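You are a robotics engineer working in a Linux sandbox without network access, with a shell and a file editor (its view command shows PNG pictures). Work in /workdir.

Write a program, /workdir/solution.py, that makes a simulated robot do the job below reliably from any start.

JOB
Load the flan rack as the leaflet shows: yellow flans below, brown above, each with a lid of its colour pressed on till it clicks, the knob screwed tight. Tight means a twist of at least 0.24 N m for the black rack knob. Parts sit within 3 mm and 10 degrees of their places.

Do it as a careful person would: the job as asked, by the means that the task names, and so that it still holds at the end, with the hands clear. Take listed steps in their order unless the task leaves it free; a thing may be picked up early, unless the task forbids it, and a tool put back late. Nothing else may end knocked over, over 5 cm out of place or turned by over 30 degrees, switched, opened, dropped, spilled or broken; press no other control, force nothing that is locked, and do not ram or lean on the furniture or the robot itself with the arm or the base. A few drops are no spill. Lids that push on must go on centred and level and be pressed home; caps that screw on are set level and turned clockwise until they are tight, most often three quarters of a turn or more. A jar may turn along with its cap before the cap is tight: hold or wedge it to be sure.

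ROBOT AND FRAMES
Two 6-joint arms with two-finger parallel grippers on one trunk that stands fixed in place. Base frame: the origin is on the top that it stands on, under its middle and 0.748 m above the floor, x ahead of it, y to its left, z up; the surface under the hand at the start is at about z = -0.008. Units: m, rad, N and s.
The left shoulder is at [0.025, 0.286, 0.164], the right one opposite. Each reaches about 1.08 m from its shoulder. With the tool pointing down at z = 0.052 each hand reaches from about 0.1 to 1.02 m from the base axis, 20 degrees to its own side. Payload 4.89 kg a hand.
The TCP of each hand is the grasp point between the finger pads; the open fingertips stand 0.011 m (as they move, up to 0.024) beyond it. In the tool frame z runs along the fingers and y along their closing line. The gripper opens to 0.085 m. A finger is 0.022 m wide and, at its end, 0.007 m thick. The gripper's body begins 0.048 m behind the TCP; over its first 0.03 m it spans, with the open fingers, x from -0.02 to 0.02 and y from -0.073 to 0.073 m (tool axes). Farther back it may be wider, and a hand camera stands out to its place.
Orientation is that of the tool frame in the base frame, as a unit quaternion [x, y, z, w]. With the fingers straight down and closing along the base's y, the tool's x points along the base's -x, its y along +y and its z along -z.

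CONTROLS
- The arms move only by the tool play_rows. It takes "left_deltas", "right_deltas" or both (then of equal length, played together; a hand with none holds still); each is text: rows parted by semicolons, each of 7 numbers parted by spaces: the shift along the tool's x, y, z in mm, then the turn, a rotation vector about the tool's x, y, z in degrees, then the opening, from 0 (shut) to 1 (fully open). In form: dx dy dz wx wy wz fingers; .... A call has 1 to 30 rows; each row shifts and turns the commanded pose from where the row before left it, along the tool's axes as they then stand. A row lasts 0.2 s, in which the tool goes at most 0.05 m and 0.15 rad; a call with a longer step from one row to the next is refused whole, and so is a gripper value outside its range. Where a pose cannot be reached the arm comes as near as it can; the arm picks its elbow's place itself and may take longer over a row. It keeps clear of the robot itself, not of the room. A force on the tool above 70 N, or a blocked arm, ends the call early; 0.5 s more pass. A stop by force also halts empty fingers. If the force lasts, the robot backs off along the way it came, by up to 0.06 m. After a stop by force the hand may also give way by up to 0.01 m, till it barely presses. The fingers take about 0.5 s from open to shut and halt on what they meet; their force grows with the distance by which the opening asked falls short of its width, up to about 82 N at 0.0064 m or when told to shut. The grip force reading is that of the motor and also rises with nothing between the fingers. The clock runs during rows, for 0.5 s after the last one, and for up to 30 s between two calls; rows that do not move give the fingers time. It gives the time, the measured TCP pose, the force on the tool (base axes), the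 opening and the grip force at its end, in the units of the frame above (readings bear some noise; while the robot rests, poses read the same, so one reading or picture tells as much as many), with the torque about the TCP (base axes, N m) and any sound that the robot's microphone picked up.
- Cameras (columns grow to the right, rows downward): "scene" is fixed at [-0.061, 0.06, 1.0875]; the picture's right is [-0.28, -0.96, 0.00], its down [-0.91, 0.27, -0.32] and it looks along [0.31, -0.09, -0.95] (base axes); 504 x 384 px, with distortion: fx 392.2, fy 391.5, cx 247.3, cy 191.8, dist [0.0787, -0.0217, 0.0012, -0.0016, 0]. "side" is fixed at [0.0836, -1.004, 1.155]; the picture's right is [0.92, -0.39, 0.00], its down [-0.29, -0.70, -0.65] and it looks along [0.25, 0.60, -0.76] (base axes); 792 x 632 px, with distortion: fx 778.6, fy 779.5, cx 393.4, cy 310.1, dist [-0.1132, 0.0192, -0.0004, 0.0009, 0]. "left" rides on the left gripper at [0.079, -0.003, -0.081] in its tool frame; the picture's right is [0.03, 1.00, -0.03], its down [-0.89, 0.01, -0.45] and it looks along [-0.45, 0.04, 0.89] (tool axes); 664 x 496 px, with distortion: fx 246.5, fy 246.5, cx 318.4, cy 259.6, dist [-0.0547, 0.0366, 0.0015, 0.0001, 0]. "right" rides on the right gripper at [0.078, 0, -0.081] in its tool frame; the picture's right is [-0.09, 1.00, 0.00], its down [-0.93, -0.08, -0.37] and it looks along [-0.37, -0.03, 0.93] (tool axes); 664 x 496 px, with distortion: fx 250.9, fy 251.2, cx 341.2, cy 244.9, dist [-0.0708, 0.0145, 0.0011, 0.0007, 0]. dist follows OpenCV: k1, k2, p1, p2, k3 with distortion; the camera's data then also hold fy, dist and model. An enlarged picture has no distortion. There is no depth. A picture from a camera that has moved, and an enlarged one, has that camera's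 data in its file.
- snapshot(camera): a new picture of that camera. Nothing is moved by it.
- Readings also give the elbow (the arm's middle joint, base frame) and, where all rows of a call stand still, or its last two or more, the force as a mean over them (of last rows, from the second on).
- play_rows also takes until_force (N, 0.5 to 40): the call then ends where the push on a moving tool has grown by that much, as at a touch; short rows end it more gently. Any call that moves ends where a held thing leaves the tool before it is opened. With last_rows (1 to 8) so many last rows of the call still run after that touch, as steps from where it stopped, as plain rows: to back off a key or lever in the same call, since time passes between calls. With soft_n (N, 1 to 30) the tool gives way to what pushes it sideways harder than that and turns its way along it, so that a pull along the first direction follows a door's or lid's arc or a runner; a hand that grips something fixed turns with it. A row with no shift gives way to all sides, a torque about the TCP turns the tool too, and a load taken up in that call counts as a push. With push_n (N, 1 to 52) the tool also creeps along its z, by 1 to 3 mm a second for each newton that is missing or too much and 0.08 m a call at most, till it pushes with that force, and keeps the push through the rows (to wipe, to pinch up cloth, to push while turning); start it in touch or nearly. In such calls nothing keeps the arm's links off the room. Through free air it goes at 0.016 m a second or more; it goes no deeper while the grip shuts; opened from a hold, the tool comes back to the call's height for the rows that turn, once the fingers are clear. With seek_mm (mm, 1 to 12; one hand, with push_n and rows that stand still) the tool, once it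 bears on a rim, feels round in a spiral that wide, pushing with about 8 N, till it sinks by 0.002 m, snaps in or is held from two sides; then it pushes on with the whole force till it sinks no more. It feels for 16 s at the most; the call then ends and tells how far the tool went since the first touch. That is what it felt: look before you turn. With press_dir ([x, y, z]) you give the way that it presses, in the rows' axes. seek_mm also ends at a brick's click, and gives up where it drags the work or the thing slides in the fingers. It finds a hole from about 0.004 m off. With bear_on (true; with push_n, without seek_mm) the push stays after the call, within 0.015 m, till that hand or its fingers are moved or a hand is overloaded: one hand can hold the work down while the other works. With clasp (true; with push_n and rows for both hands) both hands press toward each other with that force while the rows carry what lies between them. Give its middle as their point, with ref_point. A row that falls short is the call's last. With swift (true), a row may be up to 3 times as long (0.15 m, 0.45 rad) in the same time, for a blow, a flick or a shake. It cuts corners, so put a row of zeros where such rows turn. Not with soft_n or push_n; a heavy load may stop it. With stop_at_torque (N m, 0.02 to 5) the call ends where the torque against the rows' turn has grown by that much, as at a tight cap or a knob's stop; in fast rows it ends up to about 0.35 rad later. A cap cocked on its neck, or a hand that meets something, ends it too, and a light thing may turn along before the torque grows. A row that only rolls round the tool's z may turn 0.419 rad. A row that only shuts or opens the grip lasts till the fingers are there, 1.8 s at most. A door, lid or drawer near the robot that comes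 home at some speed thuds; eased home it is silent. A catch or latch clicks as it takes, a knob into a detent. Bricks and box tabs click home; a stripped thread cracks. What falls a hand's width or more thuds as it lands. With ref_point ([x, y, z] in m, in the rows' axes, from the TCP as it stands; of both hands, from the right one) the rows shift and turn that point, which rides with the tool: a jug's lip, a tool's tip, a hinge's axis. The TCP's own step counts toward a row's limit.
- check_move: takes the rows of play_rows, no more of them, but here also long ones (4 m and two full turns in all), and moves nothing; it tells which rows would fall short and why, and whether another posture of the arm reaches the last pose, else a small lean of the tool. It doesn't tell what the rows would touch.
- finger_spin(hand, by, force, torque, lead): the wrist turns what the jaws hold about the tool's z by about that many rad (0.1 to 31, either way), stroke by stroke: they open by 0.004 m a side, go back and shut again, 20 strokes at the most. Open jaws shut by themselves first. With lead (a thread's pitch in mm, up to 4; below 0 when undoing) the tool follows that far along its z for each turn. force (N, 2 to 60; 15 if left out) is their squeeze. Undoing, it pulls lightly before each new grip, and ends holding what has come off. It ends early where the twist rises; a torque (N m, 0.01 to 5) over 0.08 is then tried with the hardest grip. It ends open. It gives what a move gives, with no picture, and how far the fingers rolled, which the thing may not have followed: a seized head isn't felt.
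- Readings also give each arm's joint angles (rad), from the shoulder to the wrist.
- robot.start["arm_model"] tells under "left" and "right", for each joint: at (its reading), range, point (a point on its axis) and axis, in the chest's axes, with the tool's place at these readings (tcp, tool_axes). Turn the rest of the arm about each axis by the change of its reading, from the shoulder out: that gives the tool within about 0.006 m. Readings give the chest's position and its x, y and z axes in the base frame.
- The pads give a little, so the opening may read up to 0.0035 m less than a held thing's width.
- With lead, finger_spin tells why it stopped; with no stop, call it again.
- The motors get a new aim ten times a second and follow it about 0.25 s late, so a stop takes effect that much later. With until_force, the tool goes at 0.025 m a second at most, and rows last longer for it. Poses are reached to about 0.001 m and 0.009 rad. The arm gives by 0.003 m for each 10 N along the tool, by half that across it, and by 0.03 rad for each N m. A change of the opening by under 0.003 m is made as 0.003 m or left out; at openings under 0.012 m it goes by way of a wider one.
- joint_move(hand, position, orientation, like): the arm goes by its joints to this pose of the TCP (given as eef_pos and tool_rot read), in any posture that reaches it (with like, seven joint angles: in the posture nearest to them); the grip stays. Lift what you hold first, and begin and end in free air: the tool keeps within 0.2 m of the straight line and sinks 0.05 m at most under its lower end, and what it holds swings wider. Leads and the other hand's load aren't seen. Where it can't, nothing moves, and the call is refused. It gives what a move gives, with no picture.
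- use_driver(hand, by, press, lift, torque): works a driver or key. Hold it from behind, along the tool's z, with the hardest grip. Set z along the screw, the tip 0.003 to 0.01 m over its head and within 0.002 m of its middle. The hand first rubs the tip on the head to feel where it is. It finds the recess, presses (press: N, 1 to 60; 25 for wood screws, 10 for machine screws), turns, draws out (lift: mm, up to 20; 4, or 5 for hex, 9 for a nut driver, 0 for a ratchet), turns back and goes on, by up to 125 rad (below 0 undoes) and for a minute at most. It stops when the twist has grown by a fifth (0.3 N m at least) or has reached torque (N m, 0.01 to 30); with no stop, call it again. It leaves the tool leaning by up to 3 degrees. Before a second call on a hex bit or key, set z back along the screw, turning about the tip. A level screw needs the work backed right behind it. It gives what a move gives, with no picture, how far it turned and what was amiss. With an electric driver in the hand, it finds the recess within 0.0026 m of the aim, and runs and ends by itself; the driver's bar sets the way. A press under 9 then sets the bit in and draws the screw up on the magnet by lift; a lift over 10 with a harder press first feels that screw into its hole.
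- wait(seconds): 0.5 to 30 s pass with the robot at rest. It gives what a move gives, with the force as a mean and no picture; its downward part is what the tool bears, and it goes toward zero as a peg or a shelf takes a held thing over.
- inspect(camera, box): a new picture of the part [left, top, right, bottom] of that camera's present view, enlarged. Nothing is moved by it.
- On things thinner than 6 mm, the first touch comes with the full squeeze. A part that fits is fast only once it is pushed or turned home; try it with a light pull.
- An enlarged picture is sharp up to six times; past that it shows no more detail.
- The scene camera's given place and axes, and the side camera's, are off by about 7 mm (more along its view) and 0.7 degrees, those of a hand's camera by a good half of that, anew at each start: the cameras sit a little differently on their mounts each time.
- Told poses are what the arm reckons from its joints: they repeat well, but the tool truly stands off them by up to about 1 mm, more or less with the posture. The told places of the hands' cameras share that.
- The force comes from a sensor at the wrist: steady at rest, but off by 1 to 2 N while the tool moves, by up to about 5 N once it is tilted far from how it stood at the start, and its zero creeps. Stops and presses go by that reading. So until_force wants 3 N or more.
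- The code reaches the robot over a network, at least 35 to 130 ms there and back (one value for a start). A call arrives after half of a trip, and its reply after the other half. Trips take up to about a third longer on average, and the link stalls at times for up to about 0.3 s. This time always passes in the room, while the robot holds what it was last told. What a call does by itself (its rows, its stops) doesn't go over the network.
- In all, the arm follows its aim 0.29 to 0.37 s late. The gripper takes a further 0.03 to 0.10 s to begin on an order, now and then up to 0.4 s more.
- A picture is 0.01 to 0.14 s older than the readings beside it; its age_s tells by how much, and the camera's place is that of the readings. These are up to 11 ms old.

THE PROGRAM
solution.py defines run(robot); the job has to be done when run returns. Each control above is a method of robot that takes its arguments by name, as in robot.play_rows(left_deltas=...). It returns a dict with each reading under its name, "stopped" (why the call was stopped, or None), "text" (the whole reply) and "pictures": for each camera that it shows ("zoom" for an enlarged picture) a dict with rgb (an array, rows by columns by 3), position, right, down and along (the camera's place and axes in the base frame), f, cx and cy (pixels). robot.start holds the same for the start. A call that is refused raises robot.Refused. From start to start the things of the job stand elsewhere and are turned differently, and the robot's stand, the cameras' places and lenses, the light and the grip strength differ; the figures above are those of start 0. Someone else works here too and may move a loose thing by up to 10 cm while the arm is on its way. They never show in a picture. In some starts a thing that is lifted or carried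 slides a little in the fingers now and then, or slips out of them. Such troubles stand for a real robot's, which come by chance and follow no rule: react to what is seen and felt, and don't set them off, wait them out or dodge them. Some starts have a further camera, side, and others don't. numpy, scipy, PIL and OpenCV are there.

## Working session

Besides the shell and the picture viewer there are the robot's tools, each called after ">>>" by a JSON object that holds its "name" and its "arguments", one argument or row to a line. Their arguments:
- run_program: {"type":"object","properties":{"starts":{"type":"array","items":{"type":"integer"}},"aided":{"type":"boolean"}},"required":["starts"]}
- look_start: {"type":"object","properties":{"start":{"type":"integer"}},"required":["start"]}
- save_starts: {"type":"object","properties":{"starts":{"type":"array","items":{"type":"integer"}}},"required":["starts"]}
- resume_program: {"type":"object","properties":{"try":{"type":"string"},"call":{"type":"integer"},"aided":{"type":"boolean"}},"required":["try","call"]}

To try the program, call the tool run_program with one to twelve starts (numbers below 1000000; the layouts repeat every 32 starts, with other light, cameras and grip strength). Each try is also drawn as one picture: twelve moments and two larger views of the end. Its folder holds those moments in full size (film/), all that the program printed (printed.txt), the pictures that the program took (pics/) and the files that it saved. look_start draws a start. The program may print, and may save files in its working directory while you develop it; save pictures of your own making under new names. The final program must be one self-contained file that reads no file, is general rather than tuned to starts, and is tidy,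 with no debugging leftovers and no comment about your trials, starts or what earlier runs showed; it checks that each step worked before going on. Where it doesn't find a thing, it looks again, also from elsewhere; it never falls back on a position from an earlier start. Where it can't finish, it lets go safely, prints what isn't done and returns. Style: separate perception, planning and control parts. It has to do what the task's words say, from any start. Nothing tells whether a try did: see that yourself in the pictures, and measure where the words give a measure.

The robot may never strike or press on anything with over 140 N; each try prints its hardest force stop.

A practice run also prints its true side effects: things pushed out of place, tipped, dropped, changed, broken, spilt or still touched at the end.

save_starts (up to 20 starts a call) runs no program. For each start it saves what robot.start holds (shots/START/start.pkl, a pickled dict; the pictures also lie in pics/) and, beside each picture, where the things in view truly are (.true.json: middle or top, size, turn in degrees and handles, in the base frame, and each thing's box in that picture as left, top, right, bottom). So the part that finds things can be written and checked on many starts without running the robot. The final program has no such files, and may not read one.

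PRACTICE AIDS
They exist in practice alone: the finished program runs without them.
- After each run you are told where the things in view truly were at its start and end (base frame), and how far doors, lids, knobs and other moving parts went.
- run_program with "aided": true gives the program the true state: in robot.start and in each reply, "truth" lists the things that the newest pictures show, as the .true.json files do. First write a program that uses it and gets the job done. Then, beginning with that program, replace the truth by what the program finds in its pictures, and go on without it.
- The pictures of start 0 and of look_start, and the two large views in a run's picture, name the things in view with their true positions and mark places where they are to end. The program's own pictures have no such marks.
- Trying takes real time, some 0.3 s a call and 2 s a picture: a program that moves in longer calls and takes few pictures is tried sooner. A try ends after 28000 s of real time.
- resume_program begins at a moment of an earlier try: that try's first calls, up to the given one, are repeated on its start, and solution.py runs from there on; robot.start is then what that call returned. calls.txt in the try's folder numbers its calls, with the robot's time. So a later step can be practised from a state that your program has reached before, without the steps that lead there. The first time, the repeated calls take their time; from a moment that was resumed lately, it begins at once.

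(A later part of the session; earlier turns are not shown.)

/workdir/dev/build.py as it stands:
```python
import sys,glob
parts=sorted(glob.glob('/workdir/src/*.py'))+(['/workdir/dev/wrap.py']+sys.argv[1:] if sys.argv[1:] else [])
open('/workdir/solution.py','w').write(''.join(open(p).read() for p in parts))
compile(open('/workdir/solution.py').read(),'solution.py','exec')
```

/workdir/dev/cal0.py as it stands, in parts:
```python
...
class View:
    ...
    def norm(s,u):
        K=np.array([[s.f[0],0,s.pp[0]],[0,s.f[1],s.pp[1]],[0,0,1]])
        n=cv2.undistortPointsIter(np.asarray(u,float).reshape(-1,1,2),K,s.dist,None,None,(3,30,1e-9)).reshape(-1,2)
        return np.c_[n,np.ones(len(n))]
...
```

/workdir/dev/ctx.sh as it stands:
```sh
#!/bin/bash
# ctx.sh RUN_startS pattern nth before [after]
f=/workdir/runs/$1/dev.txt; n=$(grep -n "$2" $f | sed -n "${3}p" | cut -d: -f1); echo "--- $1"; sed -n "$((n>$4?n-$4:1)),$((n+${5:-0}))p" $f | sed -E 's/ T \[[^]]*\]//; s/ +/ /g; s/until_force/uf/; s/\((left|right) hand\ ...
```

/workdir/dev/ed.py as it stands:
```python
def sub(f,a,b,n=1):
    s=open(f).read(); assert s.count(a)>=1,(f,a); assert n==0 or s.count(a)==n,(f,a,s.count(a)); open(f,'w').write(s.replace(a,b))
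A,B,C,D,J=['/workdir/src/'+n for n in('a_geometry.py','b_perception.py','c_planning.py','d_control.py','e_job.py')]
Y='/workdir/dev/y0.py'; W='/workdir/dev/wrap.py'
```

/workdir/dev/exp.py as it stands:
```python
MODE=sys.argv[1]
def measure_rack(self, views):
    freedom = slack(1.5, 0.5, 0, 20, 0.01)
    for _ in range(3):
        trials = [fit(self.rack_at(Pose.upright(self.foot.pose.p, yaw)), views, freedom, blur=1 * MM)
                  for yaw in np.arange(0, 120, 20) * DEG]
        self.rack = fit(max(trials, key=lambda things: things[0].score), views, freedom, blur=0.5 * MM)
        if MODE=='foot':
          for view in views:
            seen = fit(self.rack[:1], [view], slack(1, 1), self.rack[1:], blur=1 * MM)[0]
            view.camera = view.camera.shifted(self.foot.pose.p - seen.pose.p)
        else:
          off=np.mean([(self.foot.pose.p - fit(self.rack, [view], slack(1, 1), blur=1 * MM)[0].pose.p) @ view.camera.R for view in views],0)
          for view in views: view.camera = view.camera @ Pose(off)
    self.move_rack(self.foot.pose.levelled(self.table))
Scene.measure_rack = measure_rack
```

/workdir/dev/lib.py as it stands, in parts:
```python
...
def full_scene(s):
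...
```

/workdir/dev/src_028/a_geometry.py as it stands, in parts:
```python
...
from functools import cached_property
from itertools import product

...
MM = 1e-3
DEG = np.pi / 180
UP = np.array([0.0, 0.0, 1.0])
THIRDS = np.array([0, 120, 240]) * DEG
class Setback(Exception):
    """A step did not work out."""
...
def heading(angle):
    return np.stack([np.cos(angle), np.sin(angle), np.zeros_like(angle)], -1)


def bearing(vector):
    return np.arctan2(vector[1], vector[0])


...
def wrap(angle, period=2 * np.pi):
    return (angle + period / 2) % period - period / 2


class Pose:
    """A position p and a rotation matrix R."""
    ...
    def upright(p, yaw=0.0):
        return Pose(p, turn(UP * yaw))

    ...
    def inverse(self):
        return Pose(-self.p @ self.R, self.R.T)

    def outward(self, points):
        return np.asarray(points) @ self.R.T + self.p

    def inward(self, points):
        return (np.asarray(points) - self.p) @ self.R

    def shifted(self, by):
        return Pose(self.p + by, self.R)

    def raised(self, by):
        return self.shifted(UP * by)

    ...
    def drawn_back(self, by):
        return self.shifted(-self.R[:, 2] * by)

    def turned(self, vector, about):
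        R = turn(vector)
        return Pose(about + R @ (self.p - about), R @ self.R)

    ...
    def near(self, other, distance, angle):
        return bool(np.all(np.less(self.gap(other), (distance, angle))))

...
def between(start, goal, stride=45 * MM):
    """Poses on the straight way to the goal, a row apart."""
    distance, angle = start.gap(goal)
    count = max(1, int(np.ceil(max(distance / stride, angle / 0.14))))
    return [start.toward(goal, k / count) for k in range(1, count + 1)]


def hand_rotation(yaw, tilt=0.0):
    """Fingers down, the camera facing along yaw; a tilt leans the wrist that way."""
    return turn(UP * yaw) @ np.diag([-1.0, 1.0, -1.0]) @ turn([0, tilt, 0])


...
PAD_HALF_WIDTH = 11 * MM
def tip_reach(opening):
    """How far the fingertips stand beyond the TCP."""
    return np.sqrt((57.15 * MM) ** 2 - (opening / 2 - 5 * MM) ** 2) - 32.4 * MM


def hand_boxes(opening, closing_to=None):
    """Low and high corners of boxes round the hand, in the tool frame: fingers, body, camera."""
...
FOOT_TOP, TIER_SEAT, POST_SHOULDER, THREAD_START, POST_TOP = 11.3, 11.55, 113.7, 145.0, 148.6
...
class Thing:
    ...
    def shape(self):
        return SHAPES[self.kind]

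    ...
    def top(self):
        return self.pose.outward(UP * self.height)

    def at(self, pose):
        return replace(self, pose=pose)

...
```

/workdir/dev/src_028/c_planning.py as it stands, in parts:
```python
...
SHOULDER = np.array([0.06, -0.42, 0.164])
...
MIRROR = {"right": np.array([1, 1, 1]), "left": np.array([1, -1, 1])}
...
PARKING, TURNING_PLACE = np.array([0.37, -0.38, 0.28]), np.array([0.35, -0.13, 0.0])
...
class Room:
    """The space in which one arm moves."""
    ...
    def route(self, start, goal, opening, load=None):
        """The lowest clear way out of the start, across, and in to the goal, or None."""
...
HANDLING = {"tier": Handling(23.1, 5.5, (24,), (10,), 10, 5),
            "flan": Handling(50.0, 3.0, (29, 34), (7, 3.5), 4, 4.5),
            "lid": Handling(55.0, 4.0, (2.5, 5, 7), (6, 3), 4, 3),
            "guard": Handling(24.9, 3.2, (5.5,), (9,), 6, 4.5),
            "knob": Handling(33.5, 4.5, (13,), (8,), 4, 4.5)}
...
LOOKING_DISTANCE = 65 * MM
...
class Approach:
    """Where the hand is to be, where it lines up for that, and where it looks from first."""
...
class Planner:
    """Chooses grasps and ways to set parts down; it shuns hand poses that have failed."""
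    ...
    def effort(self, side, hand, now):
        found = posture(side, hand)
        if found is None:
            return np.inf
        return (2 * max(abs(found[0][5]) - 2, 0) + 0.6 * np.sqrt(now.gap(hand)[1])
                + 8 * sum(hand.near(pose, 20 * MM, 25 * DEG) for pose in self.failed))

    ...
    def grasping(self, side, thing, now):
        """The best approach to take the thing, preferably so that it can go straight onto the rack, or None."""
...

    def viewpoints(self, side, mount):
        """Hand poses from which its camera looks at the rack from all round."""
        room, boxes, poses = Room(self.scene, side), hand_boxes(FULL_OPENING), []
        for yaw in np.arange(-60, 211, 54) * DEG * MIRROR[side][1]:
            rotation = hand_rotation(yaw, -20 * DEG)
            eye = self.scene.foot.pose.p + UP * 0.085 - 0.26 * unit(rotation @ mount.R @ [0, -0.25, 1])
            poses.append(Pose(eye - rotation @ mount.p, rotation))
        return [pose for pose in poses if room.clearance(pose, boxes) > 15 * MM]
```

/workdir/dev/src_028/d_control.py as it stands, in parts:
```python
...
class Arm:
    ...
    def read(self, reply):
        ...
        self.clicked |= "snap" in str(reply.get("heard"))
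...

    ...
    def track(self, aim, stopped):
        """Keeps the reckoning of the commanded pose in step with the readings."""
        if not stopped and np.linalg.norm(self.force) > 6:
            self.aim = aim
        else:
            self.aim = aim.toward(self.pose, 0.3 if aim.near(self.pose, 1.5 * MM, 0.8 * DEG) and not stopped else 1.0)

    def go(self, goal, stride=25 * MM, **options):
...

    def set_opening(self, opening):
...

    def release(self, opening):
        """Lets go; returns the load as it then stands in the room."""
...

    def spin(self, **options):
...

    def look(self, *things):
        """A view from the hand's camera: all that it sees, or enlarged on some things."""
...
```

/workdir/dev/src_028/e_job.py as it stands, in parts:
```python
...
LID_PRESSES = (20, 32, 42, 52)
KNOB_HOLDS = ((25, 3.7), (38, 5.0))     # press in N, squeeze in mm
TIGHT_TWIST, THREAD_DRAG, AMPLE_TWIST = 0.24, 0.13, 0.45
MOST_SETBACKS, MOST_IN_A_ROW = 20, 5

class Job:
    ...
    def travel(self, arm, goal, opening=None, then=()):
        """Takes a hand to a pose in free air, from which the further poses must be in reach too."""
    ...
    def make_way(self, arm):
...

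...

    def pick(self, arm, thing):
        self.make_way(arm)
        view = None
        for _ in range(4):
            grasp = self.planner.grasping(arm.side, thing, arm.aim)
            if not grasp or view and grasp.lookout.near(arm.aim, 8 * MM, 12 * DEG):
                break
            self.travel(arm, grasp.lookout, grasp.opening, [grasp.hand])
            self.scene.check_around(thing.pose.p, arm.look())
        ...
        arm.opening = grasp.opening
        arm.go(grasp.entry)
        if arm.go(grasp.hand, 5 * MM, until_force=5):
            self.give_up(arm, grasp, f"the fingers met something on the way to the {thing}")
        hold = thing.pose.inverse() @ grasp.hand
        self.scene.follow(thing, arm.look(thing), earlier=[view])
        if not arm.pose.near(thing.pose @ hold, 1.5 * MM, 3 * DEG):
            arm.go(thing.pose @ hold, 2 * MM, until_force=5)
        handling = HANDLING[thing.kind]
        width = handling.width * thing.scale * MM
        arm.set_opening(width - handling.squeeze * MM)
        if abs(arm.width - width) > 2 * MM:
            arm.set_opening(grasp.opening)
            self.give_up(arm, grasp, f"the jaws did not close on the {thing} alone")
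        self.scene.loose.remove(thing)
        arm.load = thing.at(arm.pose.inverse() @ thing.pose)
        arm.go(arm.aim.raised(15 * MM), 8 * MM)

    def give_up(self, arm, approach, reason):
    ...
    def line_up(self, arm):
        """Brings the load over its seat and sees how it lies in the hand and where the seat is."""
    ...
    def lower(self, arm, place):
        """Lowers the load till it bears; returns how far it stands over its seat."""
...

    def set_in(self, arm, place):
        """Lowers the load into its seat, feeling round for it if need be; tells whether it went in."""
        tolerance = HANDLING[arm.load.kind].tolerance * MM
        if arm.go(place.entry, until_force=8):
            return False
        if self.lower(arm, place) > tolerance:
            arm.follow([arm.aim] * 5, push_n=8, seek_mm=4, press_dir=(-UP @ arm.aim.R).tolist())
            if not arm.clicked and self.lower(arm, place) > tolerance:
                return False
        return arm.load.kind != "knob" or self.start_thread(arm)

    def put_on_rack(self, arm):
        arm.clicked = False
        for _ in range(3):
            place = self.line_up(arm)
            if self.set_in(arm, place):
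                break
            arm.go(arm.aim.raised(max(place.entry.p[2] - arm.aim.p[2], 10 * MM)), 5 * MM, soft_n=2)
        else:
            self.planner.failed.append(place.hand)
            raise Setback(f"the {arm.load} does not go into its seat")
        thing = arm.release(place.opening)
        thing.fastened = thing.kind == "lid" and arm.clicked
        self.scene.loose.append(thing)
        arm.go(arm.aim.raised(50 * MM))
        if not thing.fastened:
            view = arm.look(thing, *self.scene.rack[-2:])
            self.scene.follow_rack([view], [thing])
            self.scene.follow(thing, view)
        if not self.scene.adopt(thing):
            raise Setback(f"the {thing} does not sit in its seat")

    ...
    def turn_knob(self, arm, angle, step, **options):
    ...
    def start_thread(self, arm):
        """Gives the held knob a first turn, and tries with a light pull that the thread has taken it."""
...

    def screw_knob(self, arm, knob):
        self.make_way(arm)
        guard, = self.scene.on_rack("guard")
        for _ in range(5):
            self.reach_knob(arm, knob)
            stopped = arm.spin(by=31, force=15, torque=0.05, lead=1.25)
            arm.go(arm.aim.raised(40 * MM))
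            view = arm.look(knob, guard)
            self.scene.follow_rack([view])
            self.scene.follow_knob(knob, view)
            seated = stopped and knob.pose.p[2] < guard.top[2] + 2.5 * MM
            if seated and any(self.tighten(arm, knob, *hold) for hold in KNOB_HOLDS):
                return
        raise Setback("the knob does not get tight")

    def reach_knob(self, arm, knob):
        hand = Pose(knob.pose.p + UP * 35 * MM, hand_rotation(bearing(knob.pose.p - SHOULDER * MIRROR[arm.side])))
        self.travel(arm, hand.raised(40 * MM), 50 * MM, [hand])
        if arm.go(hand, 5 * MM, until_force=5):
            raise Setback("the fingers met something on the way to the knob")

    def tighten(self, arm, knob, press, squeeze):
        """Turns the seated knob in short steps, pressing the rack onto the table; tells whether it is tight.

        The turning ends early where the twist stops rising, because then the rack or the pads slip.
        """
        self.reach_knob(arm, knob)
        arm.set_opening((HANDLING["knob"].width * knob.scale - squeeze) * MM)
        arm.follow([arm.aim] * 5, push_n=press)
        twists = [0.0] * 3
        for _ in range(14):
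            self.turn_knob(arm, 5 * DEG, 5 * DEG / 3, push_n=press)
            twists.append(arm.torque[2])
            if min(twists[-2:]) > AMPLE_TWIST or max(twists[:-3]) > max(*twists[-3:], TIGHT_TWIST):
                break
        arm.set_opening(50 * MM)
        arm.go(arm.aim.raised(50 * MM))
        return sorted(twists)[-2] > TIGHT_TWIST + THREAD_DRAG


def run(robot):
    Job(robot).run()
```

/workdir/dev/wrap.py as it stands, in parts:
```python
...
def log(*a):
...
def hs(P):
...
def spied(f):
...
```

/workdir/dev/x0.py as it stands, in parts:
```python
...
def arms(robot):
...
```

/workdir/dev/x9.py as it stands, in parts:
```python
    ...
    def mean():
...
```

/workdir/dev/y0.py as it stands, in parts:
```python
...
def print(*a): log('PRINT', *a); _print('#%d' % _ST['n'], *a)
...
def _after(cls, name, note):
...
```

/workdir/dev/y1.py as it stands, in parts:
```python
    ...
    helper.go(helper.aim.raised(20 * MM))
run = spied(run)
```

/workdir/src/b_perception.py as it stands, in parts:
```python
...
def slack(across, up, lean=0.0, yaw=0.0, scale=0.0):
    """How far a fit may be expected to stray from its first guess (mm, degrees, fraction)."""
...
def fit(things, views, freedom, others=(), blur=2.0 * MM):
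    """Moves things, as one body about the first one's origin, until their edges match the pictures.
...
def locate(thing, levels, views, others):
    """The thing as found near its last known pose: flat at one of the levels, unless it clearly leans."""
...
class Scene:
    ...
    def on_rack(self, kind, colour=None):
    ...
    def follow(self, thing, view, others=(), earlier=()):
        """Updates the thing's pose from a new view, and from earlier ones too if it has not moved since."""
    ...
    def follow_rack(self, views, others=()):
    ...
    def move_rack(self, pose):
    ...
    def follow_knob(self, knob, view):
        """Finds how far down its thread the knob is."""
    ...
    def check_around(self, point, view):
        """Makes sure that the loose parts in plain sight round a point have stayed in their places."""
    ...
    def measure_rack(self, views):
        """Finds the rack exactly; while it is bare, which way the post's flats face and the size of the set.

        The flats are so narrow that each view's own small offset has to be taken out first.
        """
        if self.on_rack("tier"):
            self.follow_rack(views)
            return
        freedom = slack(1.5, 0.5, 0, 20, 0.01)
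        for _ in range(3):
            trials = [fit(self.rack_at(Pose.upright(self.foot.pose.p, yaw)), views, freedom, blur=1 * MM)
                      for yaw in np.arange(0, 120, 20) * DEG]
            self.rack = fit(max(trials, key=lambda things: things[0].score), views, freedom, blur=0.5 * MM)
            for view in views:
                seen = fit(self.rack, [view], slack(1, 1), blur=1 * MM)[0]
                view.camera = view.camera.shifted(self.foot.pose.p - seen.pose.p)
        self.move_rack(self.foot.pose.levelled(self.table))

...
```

```bash
cd /workdir/dev && export OMP_NUM_THREADS=1 OPENBLAS_NUM_THREADS=1 && cat > e1.py <<'EOF'
from ed import *
sub(B,'''        The flats are so narrow that each view's own small offset has to be taken out first.
''','''        The flats are so narrow that what is left of the camera's offset has to be taken out on the way.
''')
sub(B,'''            for view in views:
                seen = fit(self.rack, [view], slack(1, 1), blur=1 * MM)[0]
                view.camera = view.camera.shifted(self.foot.pose.p - seen.pose.p)
''','''            offsets = [(self.foot.pose.p - fit(self.rack, [view], slack(1, 1), blur=1 * MM)[0].pose.p) @ view.camera.R
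                       for view in views]
            for view in views:
                view.camera = view.camera @ Pose(np.mean(offsets, 0))
''')
sub(C,'''    def viewpoints(self, side, mount):
''','''    def holding(self, side, now):
        """The best approach to hold the foot down with the shut fingers, aslant between two cups, or None."""
        foot, options = self.scene.foot, []
        room, boxes = Room(self.scene, side, foot), hand_boxes(0)
        for gap, swerve, tilt in product(foot.pose.yaw + THIRDS + 60 * DEG, (0, -8, 8), (48, 44)):
            rotation = hand_rotation(gap + swerve * DEG, tilt * DEG)
            spot = foot.pose.p + (heading(gap) * 56 + UP * FOOT_TOP) * foot.scale * MM
            hand = Pose(spot - rotation @ [-PAD_HALF_WIDTH, 0, tip_reach(0)], rotation)
            entry = hand.raised(7 * MM)
            lookout = entry.drawn_back(LOOKING_DISTANCE)
            clearance = min(room.clearance(pose, boxes) for pose in [hand, entry, *between(entry, lookout, 25 * MM)])
            from_own_side = -(heading(gap) * MIRROR[side])[1]
            cost = self.effort(side, hand, now) - 6 * from_own_side - clearance / MM + 0.2 * (abs(swerve) - tilt)
            if clearance > 0 and from_own_side > 0:
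                options.append(Approach(hand, entry, lookout, 0.0, clearance, cost))
        return min(options, key=lambda option: option.cost, default=None)

    def viewpoints(self, side, mount):
''')
sub(J,'''KNOB_HOLDS = ((25, 3.7), (38, 5.0))     # press in N, squeeze in mm
TIGHT_TWIST, THREAD_DRAG, AMPLE_TWIST = 0.24, 0.13, 0.45
''','''PROBING_SPREADS = np.array([1.3, 2.0, 2.8]) * MM
KNOB_SQUEEZES = np.array([4.2, 7.0]) * MM
TIGHT_TWIST, THREAD_DRAG, AMPLE_TWIST = 0.24, 0.1, 0.42
''')
s=open(J).read()
a=s.index('    def set_in(self'); b=s.index('        thing = arm.release(place.opening)')
s=s[:a]+'''    def set_in(self, arm, place, spread):
        """Lowers the load into its seat, else a little to each side in turn; tells whether it went in."""
        if arm.go(place.entry, until_force=8):
            return False
        offsets = list(heading(np.array([*THIRDS, *THIRDS + 60 * DEG])) * spread)
        while self.lower(arm, place) > HANDLING[arm.load.kind].tolerance * MM and not arm.clicked:
            if not offsets:
                return False
            lifted = arm.aim.raised(3 * MM)
            beside = place.hand.shifted(offsets.pop()).raised(lifted.p[2] - place.hand.p[2])
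            arm.follow([lifted, lifted, beside, beside])
        if arm.load.kind == "guard":
            self.straighten_guard(arm, place)
        return arm.load.kind != "knob" or self.start_thread(arm)

    def straighten_guard(self, arm, place):
        """The guard may have turned in the fingers, and the round stud does not set it right."""
        seat, guard = place.hand @ arm.load.pose, arm.load.at(arm.pose @ arm.load.pose)
        guard = locate(guard, seat.p[2:], [arm.look(guard)], self.scene.rack)
        twist = wrap(seat.yaw - guard.pose.yaw, guard.shape.period)
        if guard.score > self.scene.LEAST_SCORE and abs(twist) > 2 * DEG:
            arm.load.pose = arm.pose.inverse() @ guard.pose
            lifted = arm.aim.raised(3 * MM)
            arm.follow([lifted, *between(lifted, lifted.turned(UP * twist, seat.p))], soft_n=1)
            self.lower(arm, place)

    def put_on_rack(self, arm):
        arm.clicked = False
        for spread in PROBING_SPREADS:
            place = self.line_up(arm)
            if self.set_in(arm, place, spread):
                break
            arm.go(arm.aim.raised(max(place.entry.p[2] - arm.aim.p[2], 10 * MM)), 5 * MM, soft_n=2)
        else:
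            self.planner.failed.append(place.hand)
            raise Setback(f"the {arm.load} does not go into its seat")
'''+s[b:]
a=s.index('    def screw_knob(self'); b=s.index('def run(robot)')
s=s[:a]+'''    def screw_knob(self, arm, knob):
        guard, = self.scene.on_rack("guard")
        for _ in range(5):
            self.make_way(arm)
            self.reach_knob(arm, knob, bearing(knob.pose.p - SHOULDER * MIRROR[arm.side]))
            stopped = arm.spin(by=31, force=15, torque=0.05, lead=1.25)
            arm.go(arm.aim.raised(40 * MM))
            view = arm.look(knob, guard)
            self.scene.follow_rack([view])
            self.scene.follow_knob(knob, view)
            if stopped and knob.pose.p[2] < guard.top[2] + 2.5 * MM and self.tighten(knob):
                return
        raise Setback("the knob does not get tight")

    def reach_knob(self, arm, knob, yaw):
        hand = Pose(knob.pose.p + UP * 35 * MM, hand_rotation(yaw))
        self.travel(arm, hand.raised(40 * MM), 50 * MM, [hand])
        if arm.go(hand, 5 * MM, until_force=5):
            arm.go(hand.raised(40 * MM))
            raise Setback("the fingers met something on the way to the knob")

    def tighten(self, knob):
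        """One hand holds the foot down while the other turns the seated knob; tells whether it is tight."""
        holds = [(hold, holder, arm) for holder, arm in permutations(self.arms.values())
                 if (hold := self.planner.holding(holder.side, holder.aim))]
        if not holds:
            raise Setback("neither hand has room to hold the foot down")
        hold, holder, arm = min(holds, key=lambda option: option[0].cost)
        self.make_way(holder)
        self.travel(holder, hold.lookout, hold.opening, [hold.hand])
        try:
            blocked = holder.go(hold.entry, 5 * MM, until_force=5)
            if blocked or not holder.go(hold.hand.raised(-5 * MM), 2 * MM, until_force=4):
                self.planner.failed.append(hold.hand)
                raise Setback("the fingers did not come to bear on the foot")
            holder.follow([holder.aim] * 12, push_n=30, press_dir=(-UP @ holder.aim.R).tolist(), bear_on=True)
            yaw = bearing(hold.hand.p - knob.pose.p) + 15 * DEG
            return any(self.twist_knob(arm, knob, yaw, squeeze) > TIGHT_TWIST + THREAD_DRAG for squeeze in KNOB_SQUEEZES)
        finally:
            holder.go(holder.pose.raised(7 * MM))
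            holder.go(hold.lookout)

    def twist_knob(self, arm, knob, yaw, squeeze):
        """Turns the knob in short steps till the twist is ample or no longer rises; returns the twist it held."""
        self.reach_knob(arm, knob, yaw)
        arm.set_opening(HANDLING["knob"].width * knob.scale * MM - squeeze)
        twists = [0.0] * 3
        for _ in range(14):
            self.turn_knob(arm, 4 * DEG, 4 * DEG / 3)
            twists.append(arm.torque[2])
            if min(twists[-2:]) > AMPLE_TWIST or max(twists[:-3]) > max(*twists[-3:], TIGHT_TWIST):
                break
        arm.set_opening(50 * MM)
        arm.go(arm.aim.raised(40 * MM))
        return sorted(twists)[-2]


'''+s[b:]
open(J,'w').write(s)
sub(A,'from itertools import product','from itertools import permutations, product')
sub(D,'''        if not stopped and np.linalg.norm(self.force) > 6:
''','''        if not stopped and (np.linalg.norm(self.force) > 6 or abs(self.torque[2]) > 0.15):
''')
open(Y,'a').write('')
sub(Y,'run = spied(run)','''_after(Planner, 'holding', lambda s, g, side, now: log('    hold', side, *([hs(g.hand), 'cl %.1f cost %.1f' % (g.clearance / MM, g.cost)] if g else [None])))
_after(Job, 'turn_knob', lambda s, r, arm, angle, step, **k: k or log('    twist %.2f' % arm.torque[2]))
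_after(Job, 'twist_knob', lambda s, r, *a: log('    twist =%.2f' % r))
run = spied(run)''')
EOF
python e1.py; : > exp.py
cat > t44.py <<'EOF'
from lib import *
for s in sorted(pickle.load(open('fix.pkl','rb'))):
  out=[]
  for dy in (0,-10,10):
    sc=full_scene(s); sc.move_rack(sc.foot.pose@Pose.upright((0,0,0),dy*DEG)); pl=Planner(sc); knob=sc.rack[-1]
    park={side:Pose(PARKING*MIRROR[side],hand_rotation(0)) for side in MIRROR}
    H=[(h,a,b) for a,b in permutations(MIRROR) if (h:=pl.holding(a,park[a]))]
    if not H: out.append('NONE'); continue
    h,a,b=min(H,key=lambda o:o[0].cost)
    r=Room(sc,a).route(park[a],h.lookout,.085); back=Room(sc,a).route(h.lookout,park[a],0)
    yaw=bearing(h.hand.p-knob.pose.p)+15*DEG
    hands=[Pose(knob.pose.p+UP*35*MM,hand_rotation(yaw-k*DEG)) for k in range(0,57,8)]
    r2=Room(sc,b).route(park[b],hands[0].raised(.04),.05)
    # distance between hands
    B=hand_boxes(0); g=np.linspace(0,1,5); pts=h.hand.outward(np.vstack([lo+(hi-lo)*np.array(list(product(g,g,g))) for lo,hi in B]))
    K=hand_boxes(.05); d=min(np.linalg.norm(np.maximum(np.maximum(K[:,0]-l,l-K[:,1]),0),axis=2).min() for l in (x.inward(pts)[:,None] for x in hands))
    out.append('%d%s%d t%.0f cl%.0f d%.0f %s'%(len(H),a[0],wrap(yaw-15*DEG)/DEG,180-h.hand.lean/DEG,h.clearance/MM,d/MM,'' if r and r2 and back and all(Room(sc,b,knob).clearance(x,K)>0 for x in hands) else 'BAD%d%d%d'%(bool(r),bool(r2),bool(back))))
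  print(s,' | '.join(out))
EOF
python t44.py
```

```text
0 1l14 t48 cl8 d28  | 1l5 t48 cl8 d28  | 1l24 t48 cl8 d28 
1 2l71 t48 cl8 d27  | 2l60 t48 cl8 d27  | 2l81 t48 cl8 d27 
2 1l26 t48 cl8 d29  | 1l16 t48 cl8 d29  | 2l36 t48 cl8 d29 
3 2l72 t48 cl8 d26  | 2l62 t48 cl8 d26  | 2l81 t48 cl8 d26 
4 2r-71 t48 cl8 d27  | 2r-81 t48 cl8 d27  | 2r-60 t48 cl8 d27 
5 1r-22 t48 cl8 d27  | 1r-32 t48 cl8 d27  | 1r-12 t48 cl8 d27 
6 2r-74 t48 cl8 d28  | 2l36 t48 cl8 d28  | 2r-64 t48 cl8 d28 
7 2l78 t48 cl8 d28  | 2l68 t48 cl8 d28  | 2l88 t48 cl8 d28 
8 2r-62 t48 cl8 d25  | 2r-72 t48 cl8 d25  | 2l67 t48 cl8 d25 
9 2l62 t48 cl8 d28  | 2r-68 t48 cl8 d28  | 2l72 t48 cl8 d28 
10 2r-64 t48 cl8 d25  | 2r-74 t48 cl8 d25  | 2l65 t48 cl8 d25 
11 2l60 t48 cl8 d26  | 2r-69 t48 cl8 d26  | 2l70 t48 cl8 d26 
12 2r-67 t48 cl8 d25  | 2r-77 t48 cl8 d25  | 2l63 t48 cl8 d25 
13 2r-62 t48 cl8 d28  | 2r-71 t48 cl8 d28  | 2l67 t48 cl8 d28 
15 2l67 t48 cl8 d26  | 2r-62 t48 cl8 d26  | 2l77 t48 cl8 d26 
16 2l81 t48 cl8 d26  | 2l71 t48 cl8 d26  | 2l90 t48 cl8 d26 
17 2l70 t48 cl8 d28  | 2l60 t48 cl8 d28  | 2l81 t44 cl7 d18 
18 2r-75 t48 cl7 d23  | 2r-85 t48 cl7 d23  | 2r-65 t48 cl7 d23 
19 2l81 t48 cl8 d25  | 2l70 t48 cl8 d25  | 2l90 t44 cl7 d15 
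20 2r-68 t48 cl8 d28  | 2r-78 t48 cl8 d28  | 2l62 t48 cl8 d28 
21 2r-85 t48 cl8 d24  | 2l24 t48 cl8 d24  | 2r-75 t48 cl8 d24 
22 2r-63 t48 cl8 d25  | 2l46 t48 cl8 d25  | 2l66 t48 cl8 d25 
23 2r-61 t48 cl8 d29  | 2r-71 t48 cl8 d29  | 2l68 t48 cl8 d29 
24 2r-68 t48 cl8 d28  | 2r-78 t48 cl8 d28  | 2l61 t48 cl8 d28 
25 2l73 t48 cl8 d27  | 2l63 t48 cl8 d27  | 2l83 t48 cl8 d27 
26 2r-69 t48 cl7 d23  | 2r-79 t48 cl7 d23  | 2l60 t48 cl7 d23 
27 2l77 t48 cl8 d27  | 2l67 t48 cl8 d27  | 2r-32 t48 cl8 d27 
28 2l78 t48 cl8 d25  | 2l68 t48 cl8 d25  | 2l89 t48 cl8 d25 
29 2l41 t48 cl8 d29  | 1l31 t48 cl8 d29  | 2r-68 t48 cl8 d29 
30 2l67 t48 cl7 d23  | 2r-63 t48 cl7 d23  | 2l76 t48 cl7 d23 
31 1l24 t48 cl8 d29  | 1l14 t48 cl8 d29  | 2l34 t48 cl8 d29 
```

```bash
cd /workdir/dev && export OMP_NUM_THREADS=1 OPENBLAS_NUM_THREADS=1 && python - <<'EOF'
from ed import *
sub(C,"if clearance > 0 and from_own_side > 0:","if clearance > 0 and from_own_side > -0.3:")
EOF
sed -e 's/for dy in (0,-10,10)/for dy in range(-30,31,6)/' -e "s/  print(s,' | '.join(out))/  print(s,[o for o in out if 'BAD' in o or 'NONE' in o],end='; ')/" t44.py > t44b.py; python t44b.py; echo; ./ctx.sh 028_start18 'no room' 1 14 2;  ./ctx.sh 028_start27 'no room' 1 14 2
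```

```text
0 []; 1 []; 2 []; 3 []; 4 []; 5 []; 6 []; 7 []; 8 []; 9 []; 10 []; 11 []; 12 []; 13 []; 15 []; 16 []; 17 []; 18 []; 19 []; 20 []; 21 []; 22 []; 23 []; 24 []; 25 []; 26 []; 27 []; 28 []; 29 []; 30 []; 31 []; 
--- 028_start18
#129 t249 right=20 (212.6 -283.8 77.5 y9.8 t43.8) F [ 2.9 -1.1 1.1] w65.3 g0 
#130 pic 37 right f253
#131 pic 38 right f1089
 locate yellow lid (163.8 -301.6 6.4 y-0.6 l8.2) moved [0.64 0.36 0.03] dyaw -0.1 score 0.95 sc 0.960
 grasp yellow lid right (170.4 -298.1 31.3 y-0.5 t41.9) op 65 cl 4.7 cost 6.3
#133 t253 right=7 (213.5 -291.5 79.7 y-0.7 t41.7) F [ 3. -1.3 1.5] w65.3 g0 
#134 pic 39 right f253
#135 pic 40 right f1090
 locate yellow lid (163.6 -301.6 6.7 y-0.7 l8.1) moved [-0.18 0.02 0.29] dyaw -0.1 score 0.95 sc 0.960
 grasp yellow lid right (170.0 -297.1 31.5 y9.5 t43.0) op 65 cl 4.0 cost 6.3
#137 t256 right=7 (212.2 -283.8 79.5 y9.5 t43.0) F [ 3. -1.8 1.2] w65.3 g0 
#138 pic 41 right f253
#139 pic 42 right f1089
 locate yellow lid (163.6 -301.6 6.5 y-0.7 l8.0) moved [-0.04 -0.08 -0.17] dyaw -0.1 score 0.95 sc 0.960
PRINT Setback: the fingers have no room round the yellow lid
#141 t260 right=12 (395.5 -258.2 278.8 y-0.1 t10.0) F [ 1.3 -0.5 0.6] w85.2 g0 
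#142 pic 43 right f253
--- 028_start27
#177 t342 right=7 (330.6 -357.7 83.5 y89.9 t14.8) F [ 0.9 -0.8 -0.1] w67.2 g0 
#178 pic 47 right f224
#179 pic 48 right f1018
 locate yellow lid (330.9 -375.5 -3.6 y-0.0 l0.0) moved [0.32 0.6 0. ] dyaw 0.0 score 0.89 sc 1.000
 grasp yellow lid right (330.9 -375.5 19.1 y90.0 t0.0) op 67 cl 3.4 cost 3.9
#181 t346 right=7 (330.6 -375.6 83.5 y90.2 t0.3) F [0.6 0.8 0.7] w67.2 g0 
#182 pic 49 right f224
#183 pic 50 right f1032
 locate yellow lid (330.6 -376.2 -3.6 y0.0 l0.0) moved [-0.25 -0.64 0. ] dyaw 0.0 score 0.87 sc 0.999
 grasp yellow lid right (330.6 -374.3 21.2 y90.0 t15.0) op 67 cl 4.4 cost 4.6
#185 t349 right=7 (330.7 -357.5 84.3 y90.0 t15.1) F [ 0.5 -0.2 0.2] w67.2 g0 
#186 pic 51 right f224
#187 pic 52 right f1018
 locate yellow lid (330.8 -375.8 -3.6 y0.0 l0.0) moved [0.19 0.37 0. ] dyaw 0.0 score 0.90 sc 1.000
PRINT Setback: the fingers have no room round the yellow lid
#189 t354 right=17 (391.6 -253.8 279.3 y-0.1 t9.9) F [ 0.2 0.2 -1.1] w85.2 g0 
#190 pic 53 right f224
```

```bash
cd /workdir/dev && export OMP_NUM_THREADS=1 OPENBLAS_NUM_THREADS=1 && python - <<'EOF'
from ed import *
s=open(J).read()
a=s.index('    def pick(self'); b=s.index('        handling = HANDLING[thing.kind]\n        width')
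s=s[:a]+'''    def close_in(self, arm, thing):
        """Brings the hand before the thing, planning anew while that turns out to lie elsewhere."""
        view = None
        for _ in range(4):
            expected, grasp = thing.pose, self.planner.grasping(arm.side, thing, arm.aim)
            if not grasp:
                break
            if not (view and grasp.lookout.near(arm.aim, 8 * MM, 12 * DEG)):
                self.travel(arm, grasp.lookout, grasp.opening, [grasp.hand])
                self.scene.check_around(thing.pose.p, arm.look())
                view = arm.look(thing)
                self.scene.follow(thing, view)
            if thing.pose.near(expected, 1 * MM, 2 * DEG):
                if grasp.clearance > -1.5 * MM:
                    return grasp, view
                break
        raise Setback(f"the fingers have no room round the {thing}")

    def pick(self, arm, thing):
        self.make_way(arm)
        grasp, view = self.close_in(arm, thing)
        arm.opening = grasp.opening
        arm.go(grasp.entry)
        if arm.go(grasp.hand, 5 * MM, until_force=5):
            self.give_up(arm, grasp, f"the fingers met something on the way to the {thing}")
        hold = thing.pose.inverse() @ grasp.hand
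        self.scene.follow(thing, arm.look(thing), earlier=[view])
        if not arm.pose.near(thing.pose @ hold, 1.5 * MM, 3 * DEG):
            arm.go(thing.pose @ hold, 2 * MM, until_force=5)
'''+s[b:]
open(J,'w').write(s)
EOF
sed -i 's/grep -E "push_n=(25|38)".*echo; done/grep "^    twist" $d\/dev.txt | awk '"'"'{print $2}'"'"' | tr "\\n" " "; echo; done/' tw.sh; cat tw.sh; cd .. && python dev/build.py dev/y0.py
```

```text
#!/bin/bash
for d in /workdir/runs/$1_*; do echo -n "${d##*start}: snaps $(grep -c 'heard: snap' $d/dev.txt) other[$(grep -o 'heard: .*' $d/dev.txt | grep -v 'heard: snap$' | cut -c8-20 | tr '\n' ' ')] over $(grep 'knob over' $d/dev.txt | tail -1 | awk '{print $4}') minrack $(grep '^    rack' $d/dev.txt | awk '{print $NF}' | sort | head -1) T "; grep "^    twist" $d/dev.txt | awk '{print $2}' | tr "\n" " "; echo; done
```

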